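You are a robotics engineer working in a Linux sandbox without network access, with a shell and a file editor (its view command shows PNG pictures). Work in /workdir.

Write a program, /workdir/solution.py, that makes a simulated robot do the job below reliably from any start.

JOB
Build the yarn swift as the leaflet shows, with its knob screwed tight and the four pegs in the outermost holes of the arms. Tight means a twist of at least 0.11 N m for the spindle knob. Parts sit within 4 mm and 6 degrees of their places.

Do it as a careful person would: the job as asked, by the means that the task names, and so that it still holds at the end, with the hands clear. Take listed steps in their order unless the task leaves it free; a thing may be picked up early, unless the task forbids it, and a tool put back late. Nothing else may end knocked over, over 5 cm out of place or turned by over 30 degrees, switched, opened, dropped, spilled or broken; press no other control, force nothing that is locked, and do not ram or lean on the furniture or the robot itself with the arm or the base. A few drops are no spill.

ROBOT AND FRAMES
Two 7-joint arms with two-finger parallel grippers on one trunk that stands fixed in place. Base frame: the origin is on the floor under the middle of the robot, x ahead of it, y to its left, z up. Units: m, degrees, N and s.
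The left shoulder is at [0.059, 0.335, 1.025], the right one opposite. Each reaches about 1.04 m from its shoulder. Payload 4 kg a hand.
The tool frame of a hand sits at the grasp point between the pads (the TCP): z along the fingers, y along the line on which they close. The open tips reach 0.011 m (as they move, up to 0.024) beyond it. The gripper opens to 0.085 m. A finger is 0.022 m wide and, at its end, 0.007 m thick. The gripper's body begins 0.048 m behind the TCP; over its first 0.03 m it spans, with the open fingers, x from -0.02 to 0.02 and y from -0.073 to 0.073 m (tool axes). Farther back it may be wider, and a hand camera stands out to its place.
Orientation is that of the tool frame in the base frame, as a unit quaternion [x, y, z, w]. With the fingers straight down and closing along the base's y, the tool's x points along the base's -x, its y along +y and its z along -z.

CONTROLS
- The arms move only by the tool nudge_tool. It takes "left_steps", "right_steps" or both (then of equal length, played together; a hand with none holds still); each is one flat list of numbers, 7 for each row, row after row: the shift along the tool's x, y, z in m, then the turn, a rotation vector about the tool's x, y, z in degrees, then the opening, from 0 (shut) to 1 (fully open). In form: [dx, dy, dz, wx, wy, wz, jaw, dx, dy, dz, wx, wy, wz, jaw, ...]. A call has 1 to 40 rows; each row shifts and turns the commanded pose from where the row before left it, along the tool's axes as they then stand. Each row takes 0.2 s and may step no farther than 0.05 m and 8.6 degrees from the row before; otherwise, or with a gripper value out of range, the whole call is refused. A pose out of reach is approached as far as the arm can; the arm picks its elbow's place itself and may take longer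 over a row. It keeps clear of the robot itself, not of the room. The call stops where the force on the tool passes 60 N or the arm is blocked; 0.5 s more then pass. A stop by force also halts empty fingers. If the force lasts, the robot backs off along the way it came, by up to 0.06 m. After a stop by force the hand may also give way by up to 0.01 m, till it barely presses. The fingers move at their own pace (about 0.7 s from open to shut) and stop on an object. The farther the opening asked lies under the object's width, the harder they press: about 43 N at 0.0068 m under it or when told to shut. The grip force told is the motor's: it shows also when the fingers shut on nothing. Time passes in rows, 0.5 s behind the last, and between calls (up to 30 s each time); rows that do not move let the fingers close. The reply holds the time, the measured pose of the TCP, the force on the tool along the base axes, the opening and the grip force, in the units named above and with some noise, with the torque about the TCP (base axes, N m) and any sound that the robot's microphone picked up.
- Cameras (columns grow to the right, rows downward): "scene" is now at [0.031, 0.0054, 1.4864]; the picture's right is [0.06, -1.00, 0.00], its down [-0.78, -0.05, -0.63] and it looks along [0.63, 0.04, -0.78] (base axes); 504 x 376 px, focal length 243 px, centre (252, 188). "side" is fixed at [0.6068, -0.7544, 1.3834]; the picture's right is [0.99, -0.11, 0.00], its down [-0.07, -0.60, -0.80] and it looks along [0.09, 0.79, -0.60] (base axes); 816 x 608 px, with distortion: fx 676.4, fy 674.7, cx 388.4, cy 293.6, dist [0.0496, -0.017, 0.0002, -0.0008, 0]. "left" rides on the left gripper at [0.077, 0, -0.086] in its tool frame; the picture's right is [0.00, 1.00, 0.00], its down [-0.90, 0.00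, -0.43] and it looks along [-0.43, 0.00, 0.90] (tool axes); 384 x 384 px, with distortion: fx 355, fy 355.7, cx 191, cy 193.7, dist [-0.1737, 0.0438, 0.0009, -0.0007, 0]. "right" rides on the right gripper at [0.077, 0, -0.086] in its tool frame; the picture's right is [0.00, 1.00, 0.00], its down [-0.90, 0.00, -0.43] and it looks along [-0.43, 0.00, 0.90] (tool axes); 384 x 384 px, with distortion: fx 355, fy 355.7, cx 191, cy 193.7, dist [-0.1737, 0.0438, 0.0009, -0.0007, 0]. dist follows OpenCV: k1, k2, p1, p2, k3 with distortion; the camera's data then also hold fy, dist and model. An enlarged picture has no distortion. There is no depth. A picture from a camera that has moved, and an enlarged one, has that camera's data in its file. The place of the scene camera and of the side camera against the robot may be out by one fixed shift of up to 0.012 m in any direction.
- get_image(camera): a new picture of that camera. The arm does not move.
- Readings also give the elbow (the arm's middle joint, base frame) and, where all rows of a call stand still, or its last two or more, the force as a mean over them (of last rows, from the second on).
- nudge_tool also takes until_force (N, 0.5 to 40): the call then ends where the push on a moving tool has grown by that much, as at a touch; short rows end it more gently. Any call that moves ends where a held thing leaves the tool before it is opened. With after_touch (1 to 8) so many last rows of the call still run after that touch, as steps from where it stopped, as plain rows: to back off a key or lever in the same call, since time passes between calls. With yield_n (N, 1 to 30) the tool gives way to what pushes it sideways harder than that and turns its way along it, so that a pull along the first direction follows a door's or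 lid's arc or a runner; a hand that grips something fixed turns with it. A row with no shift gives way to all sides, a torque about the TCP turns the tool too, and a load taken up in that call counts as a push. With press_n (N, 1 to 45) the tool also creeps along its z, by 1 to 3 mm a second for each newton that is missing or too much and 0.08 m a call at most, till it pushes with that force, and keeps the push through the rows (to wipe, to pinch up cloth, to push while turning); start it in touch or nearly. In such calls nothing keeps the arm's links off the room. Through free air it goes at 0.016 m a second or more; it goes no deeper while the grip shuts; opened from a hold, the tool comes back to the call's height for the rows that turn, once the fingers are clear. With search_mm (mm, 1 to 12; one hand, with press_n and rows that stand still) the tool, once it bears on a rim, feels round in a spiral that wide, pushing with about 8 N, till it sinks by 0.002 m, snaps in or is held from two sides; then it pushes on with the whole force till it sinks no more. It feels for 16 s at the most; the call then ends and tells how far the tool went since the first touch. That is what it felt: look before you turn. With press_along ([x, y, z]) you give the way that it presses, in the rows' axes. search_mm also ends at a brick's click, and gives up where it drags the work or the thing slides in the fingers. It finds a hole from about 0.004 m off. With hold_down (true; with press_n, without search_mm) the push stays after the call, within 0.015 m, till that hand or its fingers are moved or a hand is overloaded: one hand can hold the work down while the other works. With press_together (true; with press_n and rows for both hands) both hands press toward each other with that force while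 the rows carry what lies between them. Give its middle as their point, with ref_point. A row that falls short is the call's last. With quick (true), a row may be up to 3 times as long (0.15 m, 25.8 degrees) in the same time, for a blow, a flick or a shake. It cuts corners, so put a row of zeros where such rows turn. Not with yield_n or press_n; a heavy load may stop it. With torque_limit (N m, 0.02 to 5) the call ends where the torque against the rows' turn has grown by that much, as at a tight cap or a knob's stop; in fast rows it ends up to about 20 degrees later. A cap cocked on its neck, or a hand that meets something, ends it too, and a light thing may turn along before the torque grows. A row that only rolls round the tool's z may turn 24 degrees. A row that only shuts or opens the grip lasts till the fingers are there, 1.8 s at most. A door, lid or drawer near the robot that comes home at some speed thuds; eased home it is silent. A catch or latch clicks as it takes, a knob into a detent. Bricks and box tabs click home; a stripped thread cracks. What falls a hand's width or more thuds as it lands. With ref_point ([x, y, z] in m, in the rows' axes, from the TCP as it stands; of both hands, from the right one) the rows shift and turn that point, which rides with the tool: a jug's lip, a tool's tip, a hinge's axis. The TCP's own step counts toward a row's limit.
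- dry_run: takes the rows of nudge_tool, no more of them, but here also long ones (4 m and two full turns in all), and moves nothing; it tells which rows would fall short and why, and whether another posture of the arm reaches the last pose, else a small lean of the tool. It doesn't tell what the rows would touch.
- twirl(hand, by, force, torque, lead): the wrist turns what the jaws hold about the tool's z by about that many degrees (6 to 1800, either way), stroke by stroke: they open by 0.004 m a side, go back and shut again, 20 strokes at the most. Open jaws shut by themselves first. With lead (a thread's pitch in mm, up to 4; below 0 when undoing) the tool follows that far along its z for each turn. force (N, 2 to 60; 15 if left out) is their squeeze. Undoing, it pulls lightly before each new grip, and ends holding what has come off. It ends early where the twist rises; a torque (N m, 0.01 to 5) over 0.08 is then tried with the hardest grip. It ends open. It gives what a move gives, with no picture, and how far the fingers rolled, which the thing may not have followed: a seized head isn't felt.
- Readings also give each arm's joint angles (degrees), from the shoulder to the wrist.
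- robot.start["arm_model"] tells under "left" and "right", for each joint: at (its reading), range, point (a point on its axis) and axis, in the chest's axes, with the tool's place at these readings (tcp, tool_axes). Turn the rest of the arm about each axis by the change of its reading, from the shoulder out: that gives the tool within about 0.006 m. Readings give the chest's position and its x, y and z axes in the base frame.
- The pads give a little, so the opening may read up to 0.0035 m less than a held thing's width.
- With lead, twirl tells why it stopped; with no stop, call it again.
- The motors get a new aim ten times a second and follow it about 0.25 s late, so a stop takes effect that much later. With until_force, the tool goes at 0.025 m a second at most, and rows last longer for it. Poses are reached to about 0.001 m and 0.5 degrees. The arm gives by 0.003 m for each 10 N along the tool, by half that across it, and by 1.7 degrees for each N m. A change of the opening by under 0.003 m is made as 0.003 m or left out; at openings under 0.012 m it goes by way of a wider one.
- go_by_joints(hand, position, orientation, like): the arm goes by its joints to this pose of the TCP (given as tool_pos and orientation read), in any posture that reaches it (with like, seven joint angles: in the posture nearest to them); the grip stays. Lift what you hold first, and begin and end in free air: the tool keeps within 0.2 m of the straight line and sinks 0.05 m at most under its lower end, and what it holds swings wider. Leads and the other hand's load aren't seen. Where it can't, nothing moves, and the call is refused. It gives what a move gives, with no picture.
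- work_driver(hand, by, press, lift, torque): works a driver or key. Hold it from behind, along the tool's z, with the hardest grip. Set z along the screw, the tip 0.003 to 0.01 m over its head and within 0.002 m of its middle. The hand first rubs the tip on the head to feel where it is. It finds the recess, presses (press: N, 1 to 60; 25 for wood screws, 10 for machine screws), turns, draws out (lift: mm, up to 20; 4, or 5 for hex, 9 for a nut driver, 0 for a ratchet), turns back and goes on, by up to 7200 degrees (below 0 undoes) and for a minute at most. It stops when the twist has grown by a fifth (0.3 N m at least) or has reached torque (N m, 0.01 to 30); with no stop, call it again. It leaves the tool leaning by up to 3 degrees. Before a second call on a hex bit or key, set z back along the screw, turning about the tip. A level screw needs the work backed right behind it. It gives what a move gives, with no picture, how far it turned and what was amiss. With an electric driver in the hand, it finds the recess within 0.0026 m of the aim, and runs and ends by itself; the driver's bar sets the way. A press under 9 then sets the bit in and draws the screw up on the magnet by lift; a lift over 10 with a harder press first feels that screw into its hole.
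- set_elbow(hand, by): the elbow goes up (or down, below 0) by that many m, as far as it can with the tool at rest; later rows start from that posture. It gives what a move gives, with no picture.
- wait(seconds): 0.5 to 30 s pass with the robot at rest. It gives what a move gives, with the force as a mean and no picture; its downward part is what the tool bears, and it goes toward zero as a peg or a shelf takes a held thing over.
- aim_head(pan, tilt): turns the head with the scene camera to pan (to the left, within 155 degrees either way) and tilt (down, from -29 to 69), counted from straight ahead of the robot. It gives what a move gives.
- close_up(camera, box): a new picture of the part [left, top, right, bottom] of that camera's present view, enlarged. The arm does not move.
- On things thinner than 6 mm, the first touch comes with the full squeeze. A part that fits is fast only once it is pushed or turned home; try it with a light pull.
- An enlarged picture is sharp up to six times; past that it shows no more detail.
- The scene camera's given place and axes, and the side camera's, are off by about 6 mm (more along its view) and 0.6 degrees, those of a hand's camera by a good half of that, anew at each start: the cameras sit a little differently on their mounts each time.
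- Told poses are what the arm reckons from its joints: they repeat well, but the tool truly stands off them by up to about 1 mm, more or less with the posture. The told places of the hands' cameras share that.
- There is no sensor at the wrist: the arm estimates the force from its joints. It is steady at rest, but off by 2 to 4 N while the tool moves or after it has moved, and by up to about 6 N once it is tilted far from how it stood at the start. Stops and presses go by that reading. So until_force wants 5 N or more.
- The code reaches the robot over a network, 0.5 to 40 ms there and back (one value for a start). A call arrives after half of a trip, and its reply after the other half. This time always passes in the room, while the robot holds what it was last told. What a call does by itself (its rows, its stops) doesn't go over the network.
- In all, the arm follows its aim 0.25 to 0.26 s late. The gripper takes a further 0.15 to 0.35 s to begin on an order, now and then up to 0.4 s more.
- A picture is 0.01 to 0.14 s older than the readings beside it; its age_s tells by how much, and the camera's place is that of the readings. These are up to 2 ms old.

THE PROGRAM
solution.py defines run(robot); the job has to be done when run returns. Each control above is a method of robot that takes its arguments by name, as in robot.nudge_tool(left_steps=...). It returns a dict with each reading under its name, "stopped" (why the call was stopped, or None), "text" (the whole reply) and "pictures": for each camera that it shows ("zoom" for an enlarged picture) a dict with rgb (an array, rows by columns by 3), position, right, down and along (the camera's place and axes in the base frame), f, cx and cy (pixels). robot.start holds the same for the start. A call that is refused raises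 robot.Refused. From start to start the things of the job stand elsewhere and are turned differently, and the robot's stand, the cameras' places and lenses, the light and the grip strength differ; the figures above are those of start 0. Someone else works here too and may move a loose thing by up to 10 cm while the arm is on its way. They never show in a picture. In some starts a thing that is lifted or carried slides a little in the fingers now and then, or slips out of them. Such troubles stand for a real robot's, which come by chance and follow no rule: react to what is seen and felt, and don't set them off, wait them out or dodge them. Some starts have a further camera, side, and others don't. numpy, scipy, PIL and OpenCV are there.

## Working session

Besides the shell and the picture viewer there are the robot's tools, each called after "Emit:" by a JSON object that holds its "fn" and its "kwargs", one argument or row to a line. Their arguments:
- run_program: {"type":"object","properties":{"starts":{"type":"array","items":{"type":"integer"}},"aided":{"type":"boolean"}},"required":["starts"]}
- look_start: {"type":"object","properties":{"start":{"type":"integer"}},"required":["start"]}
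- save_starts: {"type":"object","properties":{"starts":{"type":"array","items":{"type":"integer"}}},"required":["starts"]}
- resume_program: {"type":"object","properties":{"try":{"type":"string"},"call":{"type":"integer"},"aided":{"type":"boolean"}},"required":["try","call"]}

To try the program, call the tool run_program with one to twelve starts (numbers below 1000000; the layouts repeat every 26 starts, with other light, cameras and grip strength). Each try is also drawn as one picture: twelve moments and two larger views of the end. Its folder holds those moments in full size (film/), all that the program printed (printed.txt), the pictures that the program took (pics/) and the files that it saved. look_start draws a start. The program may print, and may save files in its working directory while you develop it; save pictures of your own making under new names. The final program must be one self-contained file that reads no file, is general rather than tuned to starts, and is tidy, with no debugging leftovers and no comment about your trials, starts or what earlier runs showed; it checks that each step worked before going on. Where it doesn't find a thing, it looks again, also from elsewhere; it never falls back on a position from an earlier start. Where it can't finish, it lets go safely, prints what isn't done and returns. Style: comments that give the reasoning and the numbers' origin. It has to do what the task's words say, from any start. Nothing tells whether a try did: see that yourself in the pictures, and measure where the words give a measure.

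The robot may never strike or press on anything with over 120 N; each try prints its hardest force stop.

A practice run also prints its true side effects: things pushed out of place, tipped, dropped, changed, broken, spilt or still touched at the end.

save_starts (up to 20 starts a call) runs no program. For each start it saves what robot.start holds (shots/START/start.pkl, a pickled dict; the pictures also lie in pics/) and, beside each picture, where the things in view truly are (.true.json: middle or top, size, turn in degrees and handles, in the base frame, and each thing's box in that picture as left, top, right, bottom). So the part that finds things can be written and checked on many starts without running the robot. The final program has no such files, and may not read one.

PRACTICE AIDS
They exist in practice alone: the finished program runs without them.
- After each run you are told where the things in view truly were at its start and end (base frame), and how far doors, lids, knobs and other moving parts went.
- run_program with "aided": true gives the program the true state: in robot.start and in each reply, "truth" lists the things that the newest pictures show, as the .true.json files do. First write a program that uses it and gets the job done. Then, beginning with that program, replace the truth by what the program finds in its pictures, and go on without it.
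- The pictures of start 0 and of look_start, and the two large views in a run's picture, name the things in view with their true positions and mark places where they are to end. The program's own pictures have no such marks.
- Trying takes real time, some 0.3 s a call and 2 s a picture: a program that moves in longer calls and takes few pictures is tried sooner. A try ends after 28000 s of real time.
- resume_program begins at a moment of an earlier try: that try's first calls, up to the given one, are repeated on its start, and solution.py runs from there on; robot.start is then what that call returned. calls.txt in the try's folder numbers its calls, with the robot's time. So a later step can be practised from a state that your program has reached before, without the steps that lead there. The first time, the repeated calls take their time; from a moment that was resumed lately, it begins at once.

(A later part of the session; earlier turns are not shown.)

```bash
cd /workdir && sed -n 1,260p src/e_handler.py
```

```text
# --------------------------------------------------------------------------------- handling

def grips(kind, leans, aheads, toes, cost=0):
    """Tool poses in a part's frame, each with its cost, earlier entries preferred. They are given by the
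    lean of the fingers against the part's axis, how far its middle is ahead of the TCP, and how far the
    fingertips stay over its underside."""
    found = []
    for (i, lean), (j, ahead), (k, toe) in itertools.product(*map(enumerate, (leans, aheads, toes))):
        axes = tool_axes(0, lean)
        height = toe - kind.half[2] - lowest(Pose(0 * Z, axes), finger_boxes(kind.width)[::3])
        found.append((cost + 0.5 * i + 0.5 * j + 1.5 * k, Pose([-ahead, 0, height], axes)))
    return found


def grips_all_round(kind, depths):
    """The same from every side of a short turned part, with its middle so deep between the fingers.
    One that has rolled up against something has only its two ends free."""
    sides = [tool_axes(0, lean) for lean in range(-165, 181, 15)]
    ends = [turn(roll * X) @ tool_axes(0, 90) for roll in (90, -90) if kind is not WASHER]
    return [(3 + 1.5 * k, Pose((depth - reach(kind.width)) * axes[:, 2], axes))
            for axes in sides + ends for k, depth in enumerate(depths)]


# With a lean near 25 the camera looks straight down on the part's hole, and the spindle can rise
# in front of the gripper's body. Bars are held as near to their lap as the crossing bar allows,
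# since 0.5 N m turns them between the pads.
UPRIGHT_GRIPS = {FOOT: grips(FOOT, (25, 15, 33), (0.055,), (0.008,)),
                 CROSS: grips(CROSS, (22, 14), (0.043, 0.06), (0.004, 0.012)),
                 ARM: grips(ARM, (22, 14), (0.04, 0.055), (0.003, 0.008)),
                 SPACER: grips(SPACER, (30, 22, 38), (0.006,), (0.012,)),
                 WASHER: grips(WASHER, (30, 20, 12), (0.005,), (-0.003, 0.001)),
                 KNOB: grips(KNOB, (22, 30, 10, 40), (0.006,), (0.008,)),
                 PEG: grips(PEG, (22, 28, 34), (0.006,), (0.043,))}
# On a part that has fallen over, the hand leans by 50 degrees, which just keeps the wrist off the table.
RAISING_GRIPS = {SPACER: grips(SPACER, (-40,), (-0.012,), (0.004,), cost=3),
                 WASHER: grips(WASHER, (-25,), (-0.005,), (-0.003,), cost=3),
                 KNOB: grips(KNOB, (-40,), (-0.012,), (0.003,), cost=3),
                 PEG: grips(PEG, (-40,), (-0.0175,), (0.035, 0.02), cost=3)}
# Such a grip hides the spindle from the camera, so a part is first stood up; but a peg cannot stand.
GRIPS = {**UPRIGHT_GRIPS, PEG: UPRIGHT_GRIPS[PEG] + RAISING_GRIPS[PEG]}
# Grips that only serve to bring a part out into the open, or to lay it another way.
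MOVING_GRIPS = {FOOT: grips(FOOT, (20, 5), (0.09, -0.06, 0.122), (0.008,), cost=3),
                CROSS: grips(CROSS, (20, 5), (0.0, -0.05, 0.1, -0.1, 0.122), (0.004, 0.012), cost=3),
                ARM: grips(ARM, (20, 5), (0.0, -0.05, 0.11, -0.11, 0.145, 0.162), (0.003, 0.008), cost=3),
                SPACER: grips_all_round(SPACER, (0.009, 0.004)),
                WASHER: grips_all_round(WASHER, (0.008, 0.002))
                + grips(WASHER, (40,), (0.0,), (0.001,), cost=3),
                KNOB: grips_all_round(KNOB, (0.008, 0.004)),
                PEG: grips(PEG, (90, 70, 110, 125), (0.02,), (0.02, 0.045), cost=6)
                + grips(PEG, (-90, -70, -110, -125), (-0.02,), (0.02, 0.045), cost=6)}
ALL_GRIPS = {kind: UPRIGHT_GRIPS[kind] + RAISING_GRIPS.get(kind, []) + MOVING_GRIPS[kind] for kind in KIT}
# For turning a built-in arm, between the knob and the outermost peg.
STEERING_GRIPS = grips(ARM, (10, 22, 0), (0.08, -0.08, 0.095, -0.095), (0.003,))
# For sliding the swift by the end of a foot, between two arms.
SLIDING_GRIPS = grips(FOOT, (25, 35, 12), (0.115,), (0.006,))
# For turning the knob: the fingers upright, their tips 8 mm over its underside.
TWISTING_GRIPS = grips(KNOB, (0,), (0.0,), (0.008,))
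STUCK = 0.04    # a part as near as this to its seat has got stuck on its way there


def symmetries(part):
    """A part's pose in all turns about its own axis that the fingers can use, one with its y axis level."""
    axis, pose = part.pose.R[:, 2], part.pose
    if isinstance(part.kind, Round):
        tilt = np.degrees(np.arccos(axis[2].clip(-1, 1)))
        pose = Pose(pose.p, turn(bearing(axis + 1e-6 * X) * Z) @ turn(tilt * Y))
    step = 15 if isinstance(part.kind, Round) else 180
    return [pose * Pose(0 * Z, turn(angle * Z)) for angle in range(0, 360, step)]


def takings(part, choices, hands, things):
    """Those grips that a hand can reach and has room for, as (cost, hand, tool pose, opening). The wider
    the fingers can open and the more room they leave, the better."""
    near = things[norm(things - part.pose.p) < 0.3]
    floor = min(part.points[:, 2].min(), TABLE + BOARD)
    poses = [pose * Pose(0 * Z, turn(180 * part.flipped * X)) for pose in symmetries(part)]
    found = []
    for (cost, grip), pose, hand in itertools.product(choices, poses, hands):
        tool, girth = pose * grip, Part(part.kind, grip.inverse()).girth
        if hand.strain(tool) < np.inf and lowest(tool, gripper_boxes(girth)) > floor + 0.0005:
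            rooms = {opening: clearance(tool, gripper_boxes(girth, opening), near)
                     for opening in girth + np.array([0.02, 0.013, 0.007])}
            costs = [(3 * max(1 - room / 0.008, 0) + 0.6 * narrow, opening)
                     for narrow, (opening, room) in enumerate(rooms.items()) if room > 0.001]
            if costs:
                found.append((cost + hand.strain(tool) + min(costs)[0], hand, tool, min(costs)[1]))
    return found


def placings(held, seat):
    """The tool poses that put a held part on its seat."""
    pose = held.pose
    if isinstance(held.kind, Round):    # its other two axes are taken to be square to the tool's
        axis = pose.R[:, 2]
        ahead = unit(np.cross(Y if held.girth == held.kind.width else X, axis))
        pose = Pose(pose.p, np.column_stack([ahead, np.cross(axis, ahead), axis]))
    return [turned * pose.inverse() for turned in symmetries(Part(held.kind, seat))]


def best_placing(hand, held, seat, things):
    """The easiest of them that leaves the hand room to let go, if any. The last 4 mm a part may drop.
    On a peg, the fingers had better close along its seat's y axis, or they hide the arm from the camera."""
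    def cost(tool):
        return hand.strain(tool) + 1.5 * (held.kind is PEG) * abs(tool.R[:, 1] @ seat.R[:, 0])

    gripper = gripper_boxes(held.girth, held.girth + LET_GO)
    for tool in sorted(placings(held, seat), key=cost):
        over = tool.shifted(0.004 * Z)
        if (cost(tool) < np.inf and lowest(over, gripper) > TABLE
                and clearance(over, gripper, things) > 0.0005):
            return tool
    return None


def approach(hand, seat):
    """The one of them that the hand is turned to."""
    return max(placings(hand.held, seat), key=lambda tool: np.trace(tool.R.T @ hand.aim.R))


class Handler:
    """Finds loose parts, picks them up and puts them down."""

    def __init__(self, robot):
        self.hands = [Hand(robot, 'left'), Hand(robot, 'right')]
        self.table = Table()
        self.remedies = itertools.cycle([self.move_neighbour, self.push, self.slide_away])

    def get_ready(self):
        for hand in self.hands:
            hand.swing(Pose([0.62, hand.side * 0.3, TABLE + 0.26], tool_axes(0, 25)), ELBOW_UP)
        for hand in self.hands:
            for aside in (0, -0.15, 0.1):    # another background helps where the pads don't stand out
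                hand.move(hand.home.shifted(aside * hand.side * Y))
                if hand.calibrate():
                    break
        self.survey([(0.64, y) for y in (0.38, 0.12, -0.1, -0.36)])
        self.table.note_rack()

    def travel(self, hand, goal, goes=12):
        """Up, across and down again, 15 mm clear of everything but no higher: a part that slips out
        should not fall far. Where something is in the way down, the hand stays over it."""
        def clear(tool, margin):
            return (clearance(tool, gripper, things) > margin and lowest(tool, gripper) > TABLE + margin
                    and (not hand.held or clearance(tool * hand.held.pose, load, things) > margin))

        def level_way(height):
            a, b = (Pose([*pose.p[:2], height], pose.R) for pose in (hand.aim, goal))
            count = int(norm(a.p - b.p) / 0.02 + norm(turn_vector(a.R.T @ b.R)) / 8) + 2
            return [blend(a, b, share) for share in np.linspace(0, 1, count)]

        things = self.table.obstacles()
        gripper = gripper_boxes(hand.opening)
        if hand.held:
            kind = hand.held.kind
            load = np.array([[-kind.half - kind.tenon * Z, kind.half]])
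        while not clear(goal, 0.008):
            goal = goal.shifted(0.005 * Z)
        try:
            # What could roll off the table stays low for as long as the way is free.
            if hand.held and isinstance(kind, Round) and goal.p[2] > hand.aim.p[2] + 0.03:
                free = list(itertools.takewhile(lambda tool: clear(tool, 0.015), level_way(hand.aim.p[2])))
                if len(free) > 3:
                    hand.move(free[-2], step=0.02)
            least = max(hand.aim.p[2], goal.p[2])
            if hand.strain(Pose([*goal.p[:2], least], goal.R)) == np.inf:    # far out, it has to keep low
                least = goal.p[2]
            for height in least + np.arange(0, 0.2, 0.01):
                a, *_, b = way = level_way(height)
                if all(clear(tool, 0.015) for tool in way):
                    break
            if not hand.exact:
                hand.move(a)
                hand.swing(a, hand.joints)
            # A pause at each corner, as the arm follows 0.25 s late. Parts are carried at 0.1 m/s.
            hand.move(a, a, b, b, goal, step=0.02 if hand.held else 0.035)
        except FellShort:    # the arm works its way round a joint's end a little at a time
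            if not goes:
                raise
            self.travel(hand, goal, goes - 1)
        # A steep lean can flip the wrist over, which leaves it little room to roll. High up, it is put right.
        if hand.joints[5] < 0 and not hand.held and hand.aim.p[2] > hand.home.p[2] - 0.005:
            hand.swing(hand.aim, ELBOW_UP)

    def make_way(self, hand=None):
        """Gets the other hands out of this one's way."""
        for other in self.hands:
            if other is not hand and norm(other.aim.p - other.home.p) > 0.01:
                self.travel(other, other.home)

    def hand_for(self, spot):
        hand = self.hands[0] if spot[1] > MIDDLE[1] + 0.07 else self.hands[1]
        self.make_way(hand)
        return hand

    def overlook(self, spot):
        """Looks straight down on a spot from 0.4 m, which takes in 0.24 m all round."""
        hand = self.hand_for(spot)
        self.travel(hand, Pose([np.clip(spot[0] - 0.034, 0.55, 0.68), spot[1], TABLE + 0.29], hand.home.R))
        hand.grip(WIDEST)
        return hand, hand.look()

    def survey(self, spots, sought=None):
        for spot in spots:
            hand, view = self.overlook(spot)
            self.table.take_stock(view, hand.look, sought)
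            hand.white = view.white

    def locate(self, kind, flipped, choice):
        """A loose part of the given kind, freshly seen from above. Near ones come first, so that the
        hand, which leans back, has nothing behind it."""
        def known(trust):
            parts = sorted((part for part in self.table.loose if part.kind is kind and part.trust > trust
                            and part.flipped == flipped), key=lambda part: part.pose.p[0])
            return parts and parts[choice % len(parts)]

        for x, ys in ((0, ()), (0.66, (0.36, 0.12, -0.1, -0.33)), (0.58, (-0.5, -0.22, 0.02, 0.25, 0.52))):
            self.survey([(x, y) for y in ys], kind)
            if part := known(0.5) or known(0):
                # A bar's notch shows best from a little to its side.
                side = part.pose.R[:, 1] * np.sign((MIDDLE - 0.1 * X - part.pose.p) @ part.pose.R[:, 1])
                self.survey([part.pose.p + 0.09 * side * isinstance(kind, Bar)], kind)
            if part := known(0.5):
                return part
        if self.table.arms:    # it may have rolled under one
            self.turn_arms(45)
        raise Trouble('it is nowhere to be seen')

    def plan(self, part, seat, takings, things):
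        """The best of the takings after which the part can be put on its seat: the hand, its poses for taking
        and for placing the part, and its opening."""
        near, options = things[norm(things - seat.p) < 0.3], []
        for cost, hand, tool, opening in takings:
            if place := best_placing(hand, Part(part.kind, tool.inverse() * part.pose), seat, near):
                options.append((cost + hand.strain(place), hand, tool, place, opening))
        for _, hand, tool, place, opening in sorted(options, key=lambda option: option[0])[:30]:
            self.make_way(hand)
            if hand.can_reach(tool.shifted(0.08 * Z), tool, tool.shifted(0.08 * Z),
                              place.shifted(0.04 * Z), place):
                return hand, tool, place, opening
        return None

    def descend(self, hand, tool):
        """Lowers the empty fingers to a pose. What they meet counts as in the way from then on; if that
        is at the very end, as on the edge of a board, they may still get at the part."""
        if hand.feel(tool):
            return
        self.table.felt += [Part(UNSEEN, hand.pose * Pose([0, s * (hand.opening + UNSEEN.width) / 2,
                                                           reach(hand.opening)])) for s in (1, -1)]
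        if hand.pose.p[2] - tool.p[2] > BOARD:
            raise Trouble('the fingers met something on their way down')
        hand.rise(0.001)

    def straddle(self, part, seat, choices, things=None):
        """Brings open fingers round a part. Returns the hand, the part as last seen and the hand's pose at
        the seat, or None if no grip fits among the things.

        Someone may move the part while the hand is on its way. So it is looked at from the side, from
        just above, and once more between the open fingers, and has to be found in the same place.
```

```bash
cd /workdir && sed -n 260,505p src/e_handler.py
```

```text
        just above, and once more between the open fingers, and has to be found in the same place.
        """
        def look():
            view = hand.look(part.points)
            view.screens = screens
            return view

        def look_again(*earlier):
            view = look()
            found = refit([view, *earlier], part, [0.003, 0.003, 0.005]) if earlier else part
            again = fit_part([view], found, [0.002, 0.002, 0.0005], 0.5)
            if again.trust < 0.5 or norm(again.pose.p - found.pose.p) > 0.003:
                raise Trouble('it is no longer where it was')
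            return found.levelled()

        def above(by):
            """Straight over the grip, with the fingertips that far over the part."""
            return tool.shifted((part.points[:, 2].max() + by - lowest(tool, finger_boxes(0.03))) * Z)

        things = self.table.obstacles(but=[part]) if things is None else things
        screens = [other for other in self.table.built if other.pose.p[2] > part.pose.p[2] + 0.005]
        if not (plan := self.plan(part, seat, takings(part, choices, self.hands, things), things)):
            return None
        hand, tool, *_ = plan
        side = unit(tool.R[:, 1] * (X + Y))
        self.travel(hand, above(0.04).shifted(0.04 * side * np.sign((hand.shoulder - tool.p) @ side)))
        first = look()
        self.travel(hand, above(0.02))
        found = look_again(first)
        if part in self.table.loose:
            part.pose = found.pose
        part = found
        if not (plan := self.plan(part, seat, takings(part, choices, [hand], things), things)):
            return None
        _, tool, place, opening = plan
        hand.grip(opening)
        self.travel(hand, above(0.02))
        self.descend(hand, tool)
        look_again()
        return hand, part, place

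    def pick(self, part, seat, choices):
        """Takes a loose part and carries it over its seat. Returns the hand, or None if no grip fits."""
        if not (ready := self.straddle(part, seat, choices)):
            return None
        hand, found, place = ready
        held = hand.pose.inverse() * found.pose
        held = Part(part.kind, held.shifted(-held.p[1] * Y))    # the pads will centre it
        hand.clamp(held.girth)
        hand.held = held
        self.table.loose.remove(part)
        if norm(part.pose.p - seat.p) < STUCK:
            hand.back_out()
        hand.rise(0.04)
        hand.check_hold()
        self.travel(hand, place.shifted(0.03 * Z))
        return hand

    def put_down(self, hand, seat):
        """Sets the part that a hand holds over its seat on the table, and lets go."""
        hand.check_hold(insist=False)
        tool = approach(hand, seat)
        hand.move(tool.shifted(0.015 * Z))
        hand.feel(tool.shifted(-0.001 * Z), step=0.003)
        part = Part(hand.held.kind, hand.pose * hand.held.pose).levelled()
        self.table.loose.append(part)
        hand.let_go(hand.held.girth)
        return part

    def free_seats(self, part):
        """Poses in the open, 60 mm apart, where a part can rest with room for the fingers. Near ones and
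        the handier ways of lying come first."""
        kind, upright = part.kind, turn(180 * part.flipped * X)
        lying = [turn(yaw * Z) @ turn(-90 * Y) for yaw in (0, 45, -45, 90, -90)]    # the top toward the robot
        rests = {PEG: [*lying, upright], KNOB: [upright, *lying, part.pose.R], SPACER: [upright, *lying],
                 WASHER: [upright, part.pose.R]}.get(kind, [upright, turn(90 * Z) @ upright])
        seats = []
        for rank, axes in enumerate(rests):
            body = kind.body @ axes.T
            corner = abs(body).max(0) * (X + Y) + [0.015, 0.015, 0]
            spots = self.table.free_spots(lattice(-corner, corner, 0.01), 0.1, but=[part])
            while len(spots):
                seats.append((norm(spots[0] - part.pose.p) + 0.04 * rank,
                              Pose(spots[0] - body[:, 2].min() * Z, axes)))
                spots = spots[norm(spots - spots[0]) > 0.06]
        return [seat for _, seat in sorted(seats, key=lambda option: option[0])]

    def asides(self, part):
        """The free seats for a loose part. A bar is long for them, and may also just be shifted."""
        shifts = self.table.ways_out(part) if isinstance(part.kind, Bar) else []
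        return [part.pose.shifted(shift) for shift in shifts] + self.free_seats(part)

    def stopover(self, part, seat):
        """A free seat that some grip can take a part to: best one from which it can go on to its own,
        else one from which it can be stood up, else one that at least has it out in the open."""
        kind, things = part.kind, self.table.obstacles(but=[part])
        if not (here := takings(part, ALL_GRIPS[kind], self.hands, things)):
            return None
        seats = self.asides(part)
        for choices, aside in itertools.product((GRIPS[kind], RAISING_GRIPS.get(kind, [])), seats):
            moved = Part(kind, aside)
            if ((onward := takings(moved, choices, self.hands, things))
                    and self.plan(part, aside, here, things) and self.plan(moved, seat, onward, things)):
                return aside
        return next((aside for aside in sorted(seats, key=lambda aside: norm(aside.p - MIDDLE))
                     if norm(aside.p - part.pose.p) > 0.05 and self.plan(part, aside, here, things)), None)

    def set_aside(self, part, aside):
        """Moves a loose part to a free seat, and returns it as it lies then."""
        hand = self.pick(part, aside, ALL_GRIPS[part.kind])
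        return self.put_down(hand, aside) if hand else part

    def fetch(self, part, seat):
        """Brings a part over its seat, by way of a free spot if no one grip will do."""
        kind = part.kind
        for _ in range(4):
            if hand := self.pick(part, seat, GRIPS[kind]):
                return hand
            if not (aside := self.stopover(part, seat)):
                self.make_room(part)
                raise Trouble('the fingers had no room to grip it')
            part = self.set_aside(part, aside)
        raise Trouble('it cannot be brought to its place')

    def turn_arms(self, angle):
        """Turns the swift's arms, which spin freely, by up to a right angle. Once there are pegs, it leads
        one of those round, since a finger that meets an arm can jolt them out. The handle that passes
        nearest to the robot comes first."""
        table, hub = self.table, self.table.built[0].pose.p
        pegs = sorted(table.pegs, key=lambda peg: peg.pose.turned(turn(angle / 2 * Z), hub).p[0])
        for handle in pegs or sorted(table.arms, key=lambda arm: abs(wrap(arm.yaw + angle / 2, 180))):
            end = handle.pose.turned(turn(angle * Z), hub)
            ready = (self.straddle(handle, end, UPRIGHT_GRIPS[PEG], table.obstacles(but=table.built)) if pegs
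                     else self.straddle(handle, handle.pose, STEERING_GRIPS))
            if ready:
                hand, found, place = ready
                hand.clamp(handle.kind.width)
                twist = turn_vector(place.R @ hand.aim.R.T)[2] if pegs else angle
                centre = hub if pegs else found.pose.p
                way = []
                for share in np.linspace(0, 1, int(abs(angle) / 1.5) + 2):
                    shift = found.pose.turned(turn(share * angle * Z), centre).p - found.pose.p
                    way.append(hand.aim.turned(turn(share * twist * Z), found.pose.p).shifted(shift))
                table.move_swift(0 * Z, angle, LOWER_ARM)
                hand.move(*way)
                hand.let_go(handle.kind.width)
                return
        raise Trouble('the fingers have no room to turn the arms')

    def slide_swift(self, shift):
        """Slides the swift over the table by the end of a foot, with the arms standing between the feet."""
        table = self.table
        if table.arms and abs(skew := wrap(table.skew, 90)) > 10:
            self.turn_arms(-skew)
        passing = [table.obstacles(but=table.built) - share * shift for share in (0.5, 1)]
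        for foot in table.feet:
            things = np.vstack([table.obstacles(but=[foot]), *passing])
            if ready := self.straddle(foot, foot.pose, SLIDING_GRIPS, things):
                hand = ready[0]
                hand.clamp(FOOT.width, FOOT.width - 0.002)    # the lightest grip
                table.move_swift(shift)
                hand.move(hand.aim.shifted(shift), step=0.004)
                hand.let_go(FOOT.width)
                return
        raise Trouble('the fingers have no room to slide the swift')

    def slide_away(self, part):
        """Slides the swift's feet away from a part that lies among them, if they can go anywhere."""
        built = self.table.built
        if built and norm(part.pose.p - built[0].pose.p) < SWEEP + 0.06:
            if norm(shift := self.table.better_site(part)) > 0.01:
                self.slide_swift(shift)
                return True
        return False

    def push(self, part):
        """Pushes a part a little way into the open with the shut fingertips, if they find room behind it."""
        table, points, gripper = self.table, part.points, gripper_boxes(0)
        if part.tilt < 6 and part.kind in (PEG, WASHER) and part.pose.p[2] > TABLE + 2 * BOARD:
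            return False    # it sits in the rack or on its post, and would take the board along
        things, hand = table.obstacles(but=[part]), self.hand_for(part.pose.p)
        # The fingertips pass just over the boards, unless the part lies higher or is too flat for that.
        level = np.clip(TABLE + BOARD + 0.002, points[:, 2].min() + 0.0015, points[:, 2].max() - 0.004)
        tools = [Pose(part.pose.p - reach(0) * axes[:, 2], axes) for lean in (10, 25, 40)
                 for axes in (tool_axes(azimuth, lean) for azimuth in range(-90, 91, 15))]
        tools = sorted((tool.shifted((level - lowest(tool, gripper)) * Z) for tool in tools), key=hand.strain)
        for shift, tool in itertools.product(table.ways_out(part), tools):
            way = unit(shift)
            begin = tool.shifted((((points - part.pose.p) @ way).min() - 0.02) * way)
            end = begin.shifted(shift + 0.008 * way)
            if (hand.strain(begin) + hand.strain(end) < np.inf and clearance(begin, gripper, points) > 0.003
                    and all(clearance(blend(begin, end, share), gripper, things) > 0.003
                            for share in (0, 0.25, 0.5, 0.75, 1))
                    and hand.can_reach(begin.shifted(0.08 * Z), begin, end)):
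                hand.grip(0)
                self.travel(hand, begin.shifted(0.05 * Z))
                self.descend(hand, begin)
                hand.feel(hand.aim.shifted(end.p - begin.p))
                hand.move(hand.aim.shifted(-0.005 * way))
                hand.rise(0.05)
                part.pose, table.felt = part.pose.shifted(shift), []
                return True
        return False

    def move_neighbour(self, part):
        """Moves away a loose part that lies closer to this one than a finger needs, if there is one."""
        for other in sorted(self.table.loose, key=part.gap):
            if other is not part and part.gap(other) < 0.025:
                things = self.table.obstacles(but=[other])
                here = takings(other, ALL_GRIPS[other.kind], self.hands, things)
                for aside in self.asides(other):
                    if part.gap(Part(other.kind, aside)) > 0.03 and self.plan(other, aside, here, things):
                        self.set_aside(other, aside)
                        return True
                if self.push(other):
                    return True
        return False

    def make_room(self, part):
        """Turns the swift's arms away from over a part; if they are away, moves what is next to it, the part
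        itself or the swift. These remedies take turns, in case one is of no use."""
        if arms := self.table.arms:
            way, gap = part.pose.p - arms[0].pose.p, 180 / len(arms)
            angle = wrap(bearing(way) + gap / 2 - arms[0].yaw, gap)
            if norm(way[:2]) < SWEEP + 0.06 and abs(angle) > 8:
                self.turn_arms(angle)
                return
        any(remedy(part) for remedy in itertools.islice(self.remedies, 3))

    def free_hands(self):
        """After trouble: what a hand still holds goes to a free spot, and the hands go up."""
        for hand in self.hands:
            if hand.held:
                things = self.table.obstacles()
                for seat in self.free_seats(Part(hand.held.kind, hand.pose * hand.held.pose)):
                    place = best_placing(hand, hand.held, seat, things)
                    if place and hand.can_reach(hand.aim.shifted(0.08 * Z), place.shifted(0.08 * Z), place):
                        self.travel(hand, place.shifted(0.03 * Z))
                        self.put_down(hand, seat)
                        break
                else:
                    raise Trouble('there is no room to put it down')
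            elif hand.jaw * WIDEST < hand.opening - 0.001:    # it is squeezing something
                hand.grip(hand.opening + LET_GO)
            if hand.aim.p[2] < TABLE + 0.2:
                self.travel(hand, Pose([*hand.aim.p[:2], TABLE + 0.2], hand.aim.R))
```

```bash
cd /workdir && cat src/f_builder.py
```

```text
# --------------------------------------------------------------------------------- building

# What goes on the spindle, as the leaflet shows it: the kind, whether its notch looks down, its turn
# against the spindle foot, and the height of its middle over the foot's middle. The knob's is that
# at which its thread begins to take.
STACK = [(CROSS, True, 90, 0.0), (SPACER, False, 0, 0.027), (WASHER, False, 0, 0.045),
         (ARM, False, 45, 0.057), (ARM, True, 135, 0.057), (WASHER, False, 0, 0.069),
         (KNOB, False, 0, 0.092)]
KNOB_HOME = 0.084    # the knob's height once it bears on the washer
TWIST = 0.16    # N m: well over the 0.11 asked for, and well under the 0.3 that turns the feet on the table
OUTERMOST = 0.155    # from an arm's middle to its last hole
# Where to aim, round the measured place, till a part goes in. Its chamfers guide it from 1.2 mm off.
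AIMS = sorted(lattice([-0.003, -0.003, 0], [0.003, 0.003, 0], 0.0015), key=norm)[:13]


class Builder(Handler):
    """Puts the parts together."""

    def sight_target(self, hand, seat, target, point):
        """Holds the part level over its seat, and measures the target (the spindle's tip, or an arm by
        the hole at the given point) from two sides. Returns the target and the views of the hold."""
        kind = hand.held.kind
        tool = approach(hand, Pose([*seat.p[:2], point[2] + kind.half[2] + kind.tenon + 0.018], seat.R))
        side = unit(tool.R[:, 1] * (X + Y))
        # A bar hides the target unless it is held aside, a turned part unless it is drawn back.
        back, aside = (0, 0.036) if isinstance(kind, Bar) else (0.035, 0.022)
        views, holds = [], []
        for way in (1, -1):
            self.travel(hand, tool.shifted(way * aside * side - back * unit(tool.R[:, 2] * (X + Y))))
            views.append(hand.look(point, 0.012 if target.kind is Tip else 0.035))
            holds.append(hand.check_hold(*holds))
        found = fit_part(views, target, [0.003, 0.003, 0.001], [0.05, 0.5, 1], target.pose.R, point)
        if found.trust < 0.55:    # a brush of the fingers spins the arms by a few degrees
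            found = fit_part(views, target, [0.004, 0.008, 0.001], [0.05, 0.5, 3], target.pose.R, point)
        if found.trust < 0.55:
            raise Trouble('the swift is no longer where it was')
        return found, holds

    def line_up(self, hand, seat, mouth):
        """Holds the part level, its nose 4 mm over the point mouth. Returns the hand's pose with the nose
        at that point. Under a notch, the hole starts halfway up."""
        held = hand.held
        nose = 0 * Z if seat.R[2, 2] < 0 else -(held.kind.half[2] + held.kind.tenon) * Z
        if isinstance(held.kind, Bar):
            axes = approach(hand, seat).R
        else:
            axes = between((hand.pose * held.pose).R[:, 2], Z) @ hand.pose.R
        over = (0.004 + held.kind.half[2] * (seat.R[2, 2] < 0)) * Z
        hand.move(Pose(mouth + over - axes @ held.pose.outer(nose), axes))
        aim = Pose(mouth - hand.pose.R @ held.pose.outer(nose), hand.aim.R)    # as the hand has truly turned
        hand.move(aim.shifted(over))
        return aim

    def thread(self, hand, seat, tip):
        """Lowers the held part over the spindle's tip by 7 mm."""
        for offset in AIMS:
            aim = self.line_up(hand, seat, tip + offset)
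            level = (aim * hand.held.pose).p[2]
            hand.feel(aim.shifted(-0.007 * Z), step=0.002)
            hand.check_hold(insist=False)
            if (hand.pose * hand.held.pose).p[2] < level - 0.003:
                return
            hand.back_out()
        raise Trouble('it does not go over the spindle')

    def sink(self, hand, height):
        """Lowers the held part till its middle is at the given height, and lets go. Half laps have only
        0.3 mm of play, less than the arm's steps: they catch at the corners and again halfway down."""
        def left():
            return (hand.pose * hand.held.pose).p[2] - height

        hand.feel(Pose([*hand.aim.p[:2], hand.pose.p[2] - left()], hand.aim.R), step=0.003)
        for _ in range(5):
            hand.check_hold(insist=False)    # on its seat, a part hardly stands out from its like
            if left() < 0.0025:
                hand.let_go(hand.held.girth)
                return
            hand.search()
        hand.back_out()
        raise Trouble('it does not go down to its seat')

    def plug(self, hand, arm, mouth):
        """Lowers the held peg into an arm's hole, and lets go.

        Under a peg that misses, the arm rocks by up to 4 degrees with no force to speak of, and throws out
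        its other pegs if it then snaps back. So the camera watches the arm while the peg goes down in stages.
        A peg that falls even the last 5 mm can bounce out: it is let go only once its shoulder bears.
        """
        def watch(earlier):
            for points in ([mouth, (mouth + arm.pose.p) / 2], None):
                found = fit_part([hand.look(points, 0.025)], earlier, [0.0007, 0.0007, 0.0003],
                                 [0.05, 2, 0.7], earlier.pose.R)
                if found.trust > 0.5:
                    break
            return found

        def give(depth):
            """How far the hole gives way as the peg goes to a depth, to about 0.4 mm; infinite if unknown."""
            if hand.feel(aim.shifted(-depth * Z), step=0.002) and (now := watch(rest)).trust > 0.5:
                return rest.pose.outer(hole)[2] - now.pose.outer(hole)[2]
            return np.inf

        hole = arm.pose.inner(mouth)
        for offset in AIMS:
            aim = self.line_up(hand, Pose(mouth), mouth + offset)
            if (rest := watch(arm)).trust < 0.5:
                raise Trouble('the arm is not where it was')
            if all(give(depth) < 0.0025 for depth in (0.003, 0.007, 0.011)):
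                for beyond in (0.0015, 0.0035, 0.0055):
                    if (rocked := give(PEG.tenon + beyond)) > 0.001:
                        break
                if 0.001 < rocked < np.inf:
                    hand.move(hand.aim.shifted((rocked - 0.0004) * Z), step=0.001)
                hand.let_go(PEG.width)
                return
            hand.back_out()
            hand.check_hold(insist=False)
        raise Trouble('it does not go into its hole')

    def inspect(self, part):
        """Measures a part of the swift from two sides, with the camera 0.19 m over the swift's top.
        It may have stuck further up or askew. A fit where the part's colour is missing gets no trust."""
        hand = self.hand_for(part.pose.p)
        top = max(other.points[:, 2].max() for other in [part] + self.table.built[:1])
        for lean in (25, 33, 41, 49):    # straight down if the hand reaches that far
            axes = tool_axes(0, lean)
            place = Pose([*part.pose.p[:2], top] - axes @ hand.mount.outer(0.19 * Z), axes)
            if hand.strain(place.shifted(0.02 * X)) < np.inf:
                break
        views = []
        for way in (1, -1):
            self.travel(hand, place.shifted(way * 0.025 * Y))
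            views.append(hand.look(part.points))
        found = refit(views, part)
        whole = hand.look()
        whole.white = hand.white
        if found.trust < 0.6:
            stuck = [refit(views, Part(part.kind, part.pose.shifted(0.012 * Z)), [0.003, 0.003, 0.01])]
            if isinstance(part.kind, Round):
                base = part.pose.outer(-part.kind.half[2] * Z)
                for way in spokes(8):
                    askew = Part(part.kind, part.pose.turned(turn(16 * way), base).shifted(0.005 * Z))
                    stuck.append(fit_part(views + [whole], askew, [0.003, 0.003, 0.004], 5, pivot=base))
            best = max(stuck, key=lambda other: other.trust)
            found = best if best.trust > found.trust + 0.15 else found
        found.trust *= whole.coloured(found) > 0.4
        return found

    def confirm(self, kind, seat):
        """Whether a part of this kind is on the seat. If it is there but not home, it counts as loose.

        A part that is level and at its height has to be on the spindle or in its hole, which fix its
        place to a millimetre. If it is seen up to 10 mm aside, it is the swift that has slid or spun.
        """
        table, expected = self.table, Part(kind, seat)
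        table.fixtures.append(expected)
        try:
            found = self.inspect(expected)
        finally:
            table.fixtures.remove(expected)
        if found.trust < 0.45:
            return False
        table.loose = [other for other in table.loose if norm((other.pose.p - found.pose.p)[:2]) > 0.02]
        off = found.pose.p - seat.p
        if norm(off[:2]) > 0.01 or abs(off[2]) > 0.004 or found.tilt > (12 if kind is WASHER else 6):
            table.loose.append(found.levelled())
            return False
        table.built.append(expected)
        if kind is PEG:
            table.spin_arms(seat.p, found.pose.p)
        else:
            angle = wrap(found.yaw - expected.yaw, 180) if isinstance(kind, Bar) else 0
            table.move_swift(off * (X + Y), angle, LOWER_ARM if kind is ARM else 0)
        return True

    def install(self, kind, seat, put, attempt):
        """Fetches a part, has put(hand) take it to the pose that seat() gives, and checks it there."""
        if attempt and self.confirm(kind, seat()):    # even a part that slipped out may have found its place
            return
        stuck = [part for part in self.table.loose
                 if part.kind is kind and part.trust > 0.45 and norm(part.pose.p - seat().p) < STUCK]
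        part = stuck[0] if stuck else self.locate(kind, seat().R[2, 2] < 0, attempt // 2)
        put(self.fetch(part, seat()))
        if not self.confirm(kind, seat()):
            raise Trouble('it is not on its seat')

    def follow_swift(self):
        """Finds the swift anew from above, in case it has been pushed or its arms have spun."""
        def merit(angle):
            """How well the colours bear out a spin. Of two that look alike, the smaller is the likelier."""
            spun = [Part(part.kind, part.pose.turned(turn(angle * Z), foot.pose.p))
                    for part in table.arms + table.pegs]
            return sum(map(view.coloured, spun)) - abs(angle) / 300

        table = self.table
        if not table.built:
            return
        foot = table.built[0]
        _, view = self.overlook(foot.pose.p)
        bars = patches(view, FOOT.colour, TABLE + np.array([0.25, 1]) * FOOT.height,
                       FOOT.length, FOOT.width, range(0, 180, 2))
        for centre, yaw in sorted(bars, key=lambda bar: norm(bar[0] - foot.pose.p))[:1]:    # the nearest
            guess = Pose(centre + foot.pose.p[2] * Z, turn((foot.yaw + wrap(yaw - foot.yaw, 90)) * Z))
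            if norm(guess.p - foot.pose.p) < 0.11:
                found = refit([view], Part(FOOT, guess), 0.005)
                table.move_swift((found.pose.p - foot.pose.p) * (X + Y), wrap(found.yaw - foot.yaw, 90))
        if arms := table.arms:
            table.move_swift(0 * Z, max(range(-180, 180, 3), key=merit), LOWER_ARM)
            table.move_swift(0 * Z, wrap(refit([view], arms[-1]).yaw - arms[-1].yaw, 90), LOWER_ARM)

    def set_foot(self, attempt):
        """Moves the spindle foot to where the whole swift has room, lying across the robot's front."""
        foot = self.locate(FOOT, False, attempt)
        bar = lattice([-0.135, -0.025, 0], [0.135, 0.025, 0], 0.01)
        spots = self.table.free_spots(np.vstack([bar, bar[:, [1, 0, 2]]]), SWEEP, but=[foot])
        if not len(spots):
            raise Trouble('there is no room on the table')
        seat = Pose(spots[0] + FOOT.half[2] * Z, turn(90 * Z))
        self.put_down(self.fetch(foot, seat), seat)
        if not self.confirm(FOOT, seat):
            raise Trouble('it is not where it was put')

    def stack(self, kind, flipped, angle, height, attempt):
        """Puts one part on the spindle."""
        foot, last = self.table.built[0], self.table.built[-1]

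        def seat():
            # A bar with its notch down has to lie square to the bar before it, however that one lies.
            yaw = last.yaw + 90 if flipped else foot.yaw + angle
            return Pose(foot.pose.p + height * Z, turn(yaw * Z) @ turn(180 * flipped * X))

        def put(hand):
            expected = foot.pose.p + SPINDLE * Z
            tip, views = self.sight_target(hand, seat(), Part(Tip, Pose(expected)), expected)
            self.table.move_swift((tip.pose.p - expected) * (X + Y))
            if flipped:
                self.table.move_swift(0 * Z, wrap(refit(views, last, 0.001).yaw - last.yaw, 180), -1)
            self.thread(hand, seat(), foot.pose.p + SPINDLE * Z)
            # The fingertips stand out 3 mm under a washer, so that slides the last of the way.
            self.sink(hand, seat().p[2] + (0.004 if kind is WASHER else 0.0005))

        self.install(kind, seat, put, attempt)

    def tighten(self, _):
        """Turns the knob down its 1.25 mm thread, a good six turns, until it is tight."""
        foot, knob = self.table.built[0], self.table.built[TOP]
        knob.pose = Pose(self.inspect(knob).pose.p)
        if not (ready := self.straddle(knob, knob.pose, TWISTING_GRIPS)):
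            self.slide_swift(self.table.better_site())
            raise Trouble('it was out of reach')
        hand = ready[0]
        hand.clamp(KNOB.width)
        for _ in range(5):
            hand.twirl(by=900, force=15, torque=TWIST, lead=1.25)
            if hand.stopped:
                break
        tight = 'torque asked for' in (hand.stopped or '')
        hand.let_go(KNOB.width)
        knob.pose = Pose(foot.pose.p + KNOB_HOME * Z)
        found = self.inspect(knob)
        if not tight or found.trust < 0.45 or abs(found.pose.p[2] - knob.pose.p[2]) > 0.003:
            raise Trouble('it is not yet tight')

    def square_arms(self):
        """Turns the arms back to where the leaflet shows them, halfway between the feet."""
        for _ in range(4):
            self.follow_swift()
            if abs(self.table.skew) < 2.5:
                return
            self.turn_arms(-self.table.skew)
        raise Trouble('the arms are not halfway between the feet')

    def way_round(self, arm, end):
        """How far the arms have to turn to bring a hole to the far corner on the side of the pegs' rack.
        There a peg is carried only a short way, and neither over the swift nor near the table's edge."""
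        foot = self.table.built[0]
        side = 1 if any(rack.pose.p[1] > foot.pose.p[1] for rack in self.table.fixtures) else -1
        angle = wrap(foot.yaw, 90) + 45 * side - bearing(peg_seat(arm, end).p - foot.pose.p)
        return wrap(angle + 135 * side, 360) - 135 * side    # filled holes go off along the far side

    def set_peg(self, arm, end, attempt):
        """Puts a peg into the outermost hole at one end of an arm."""
        def put(hand):
            mouth = peg_seat(arm, end).p - PEG.half[2] * Z
            found, _ = self.sight_target(hand, Pose(mouth), arm, mouth)
            hole = found.pose.outer(arm.pose.inner(mouth))
            self.table.spin_arms(mouth, hole)
            self.plug(hand, found, hole)

        if not attempt:    # after trouble, the arms stay as they suit the search for the peg
            for _ in range(4):
                if abs(angle := self.way_round(arm, end)) > 10:
                    self.turn_arms(np.clip(angle, -95, 95))
                    self.follow_swift()
        self.install(PEG, lambda: peg_seat(arm, end), put, attempt)

    def check_pegs(self):
        """Looks at every peg that has been put in: a jolt of the arms can throw them out again."""
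        for peg in self.table.pegs:
            self.table.built.remove(peg)
            self.confirm(PEG, peg.pose)

    def empty_holes(self, _):
        """Squares the arms, and returns the holes that lack a peg."""
        self.square_arms()
        self.check_pegs()
        return [hole for hole in itertools.product(self.table.arms, (1, -1))
                if all(norm(peg.pose.p - peg_seat(*hole).p) > 0.02 for peg in self.table.pegs)]

    def persist(self, name, step):
        """Tries a step till it works. After trouble, it first looks where that happened, and at the swift."""
        self.table.felt = []
        for attempt in range(12):
            try:
                if attempt:
                    spots = [hand.pose.p for hand in self.hands if hand.pose.p[2] < TABLE + 0.25]
                    self.free_hands()
                    self.survey(spots)
                    self.follow_swift()
                    self.check_pegs()
                return step(attempt)
            except Trouble as trouble:
                print(f'{name}: {trouble}')
        raise Trouble(name)

    def set_pegs(self):
        for _ in range(4):
            if not (empty := self.persist('last look', self.empty_holes)):
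                return
            while empty:
                empty.remove(hole := min(empty, key=lambda hole: abs(self.way_round(*hole))))
                self.persist('peg', functools.partial(self.set_peg, *hole))
        raise Trouble('pegs')

    def build(self):
        self.persist('first look', lambda _: self.get_ready())
        self.persist(FOOT.name, self.set_foot)
        for layer in STACK:
            self.persist(layer[0].name, functools.partial(self.stack, *layer))
        self.persist('tightening', self.tighten)
        self.set_pegs()


def peg_seat(arm, end):
    """Where a peg belongs, with its y axis along the arm."""
    middle = arm.pose.outer(end * OUTERMOST * X) + (ARM.half[2] + PEG.half[2]) * Z
    return Pose(middle, turn((arm.yaw + 90) * Z))


def run(robot):
    builder = Builder(robot)
    try:
        builder.build()
        print('The swift is built.')
    except Trouble as step:
        missing = [f'{count} x {kind.name}' for kind in KIT if (count := builder.table.wanted(kind))]
        print(f'Gave up at: {step}. Not built in: {", ".join(missing) or "nothing"}.')
    for _ in range(3):
        try:
            builder.free_hands()
            builder.make_way()
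            return
        except Trouble as trouble:
            print(f'leaving: {trouble}')
```

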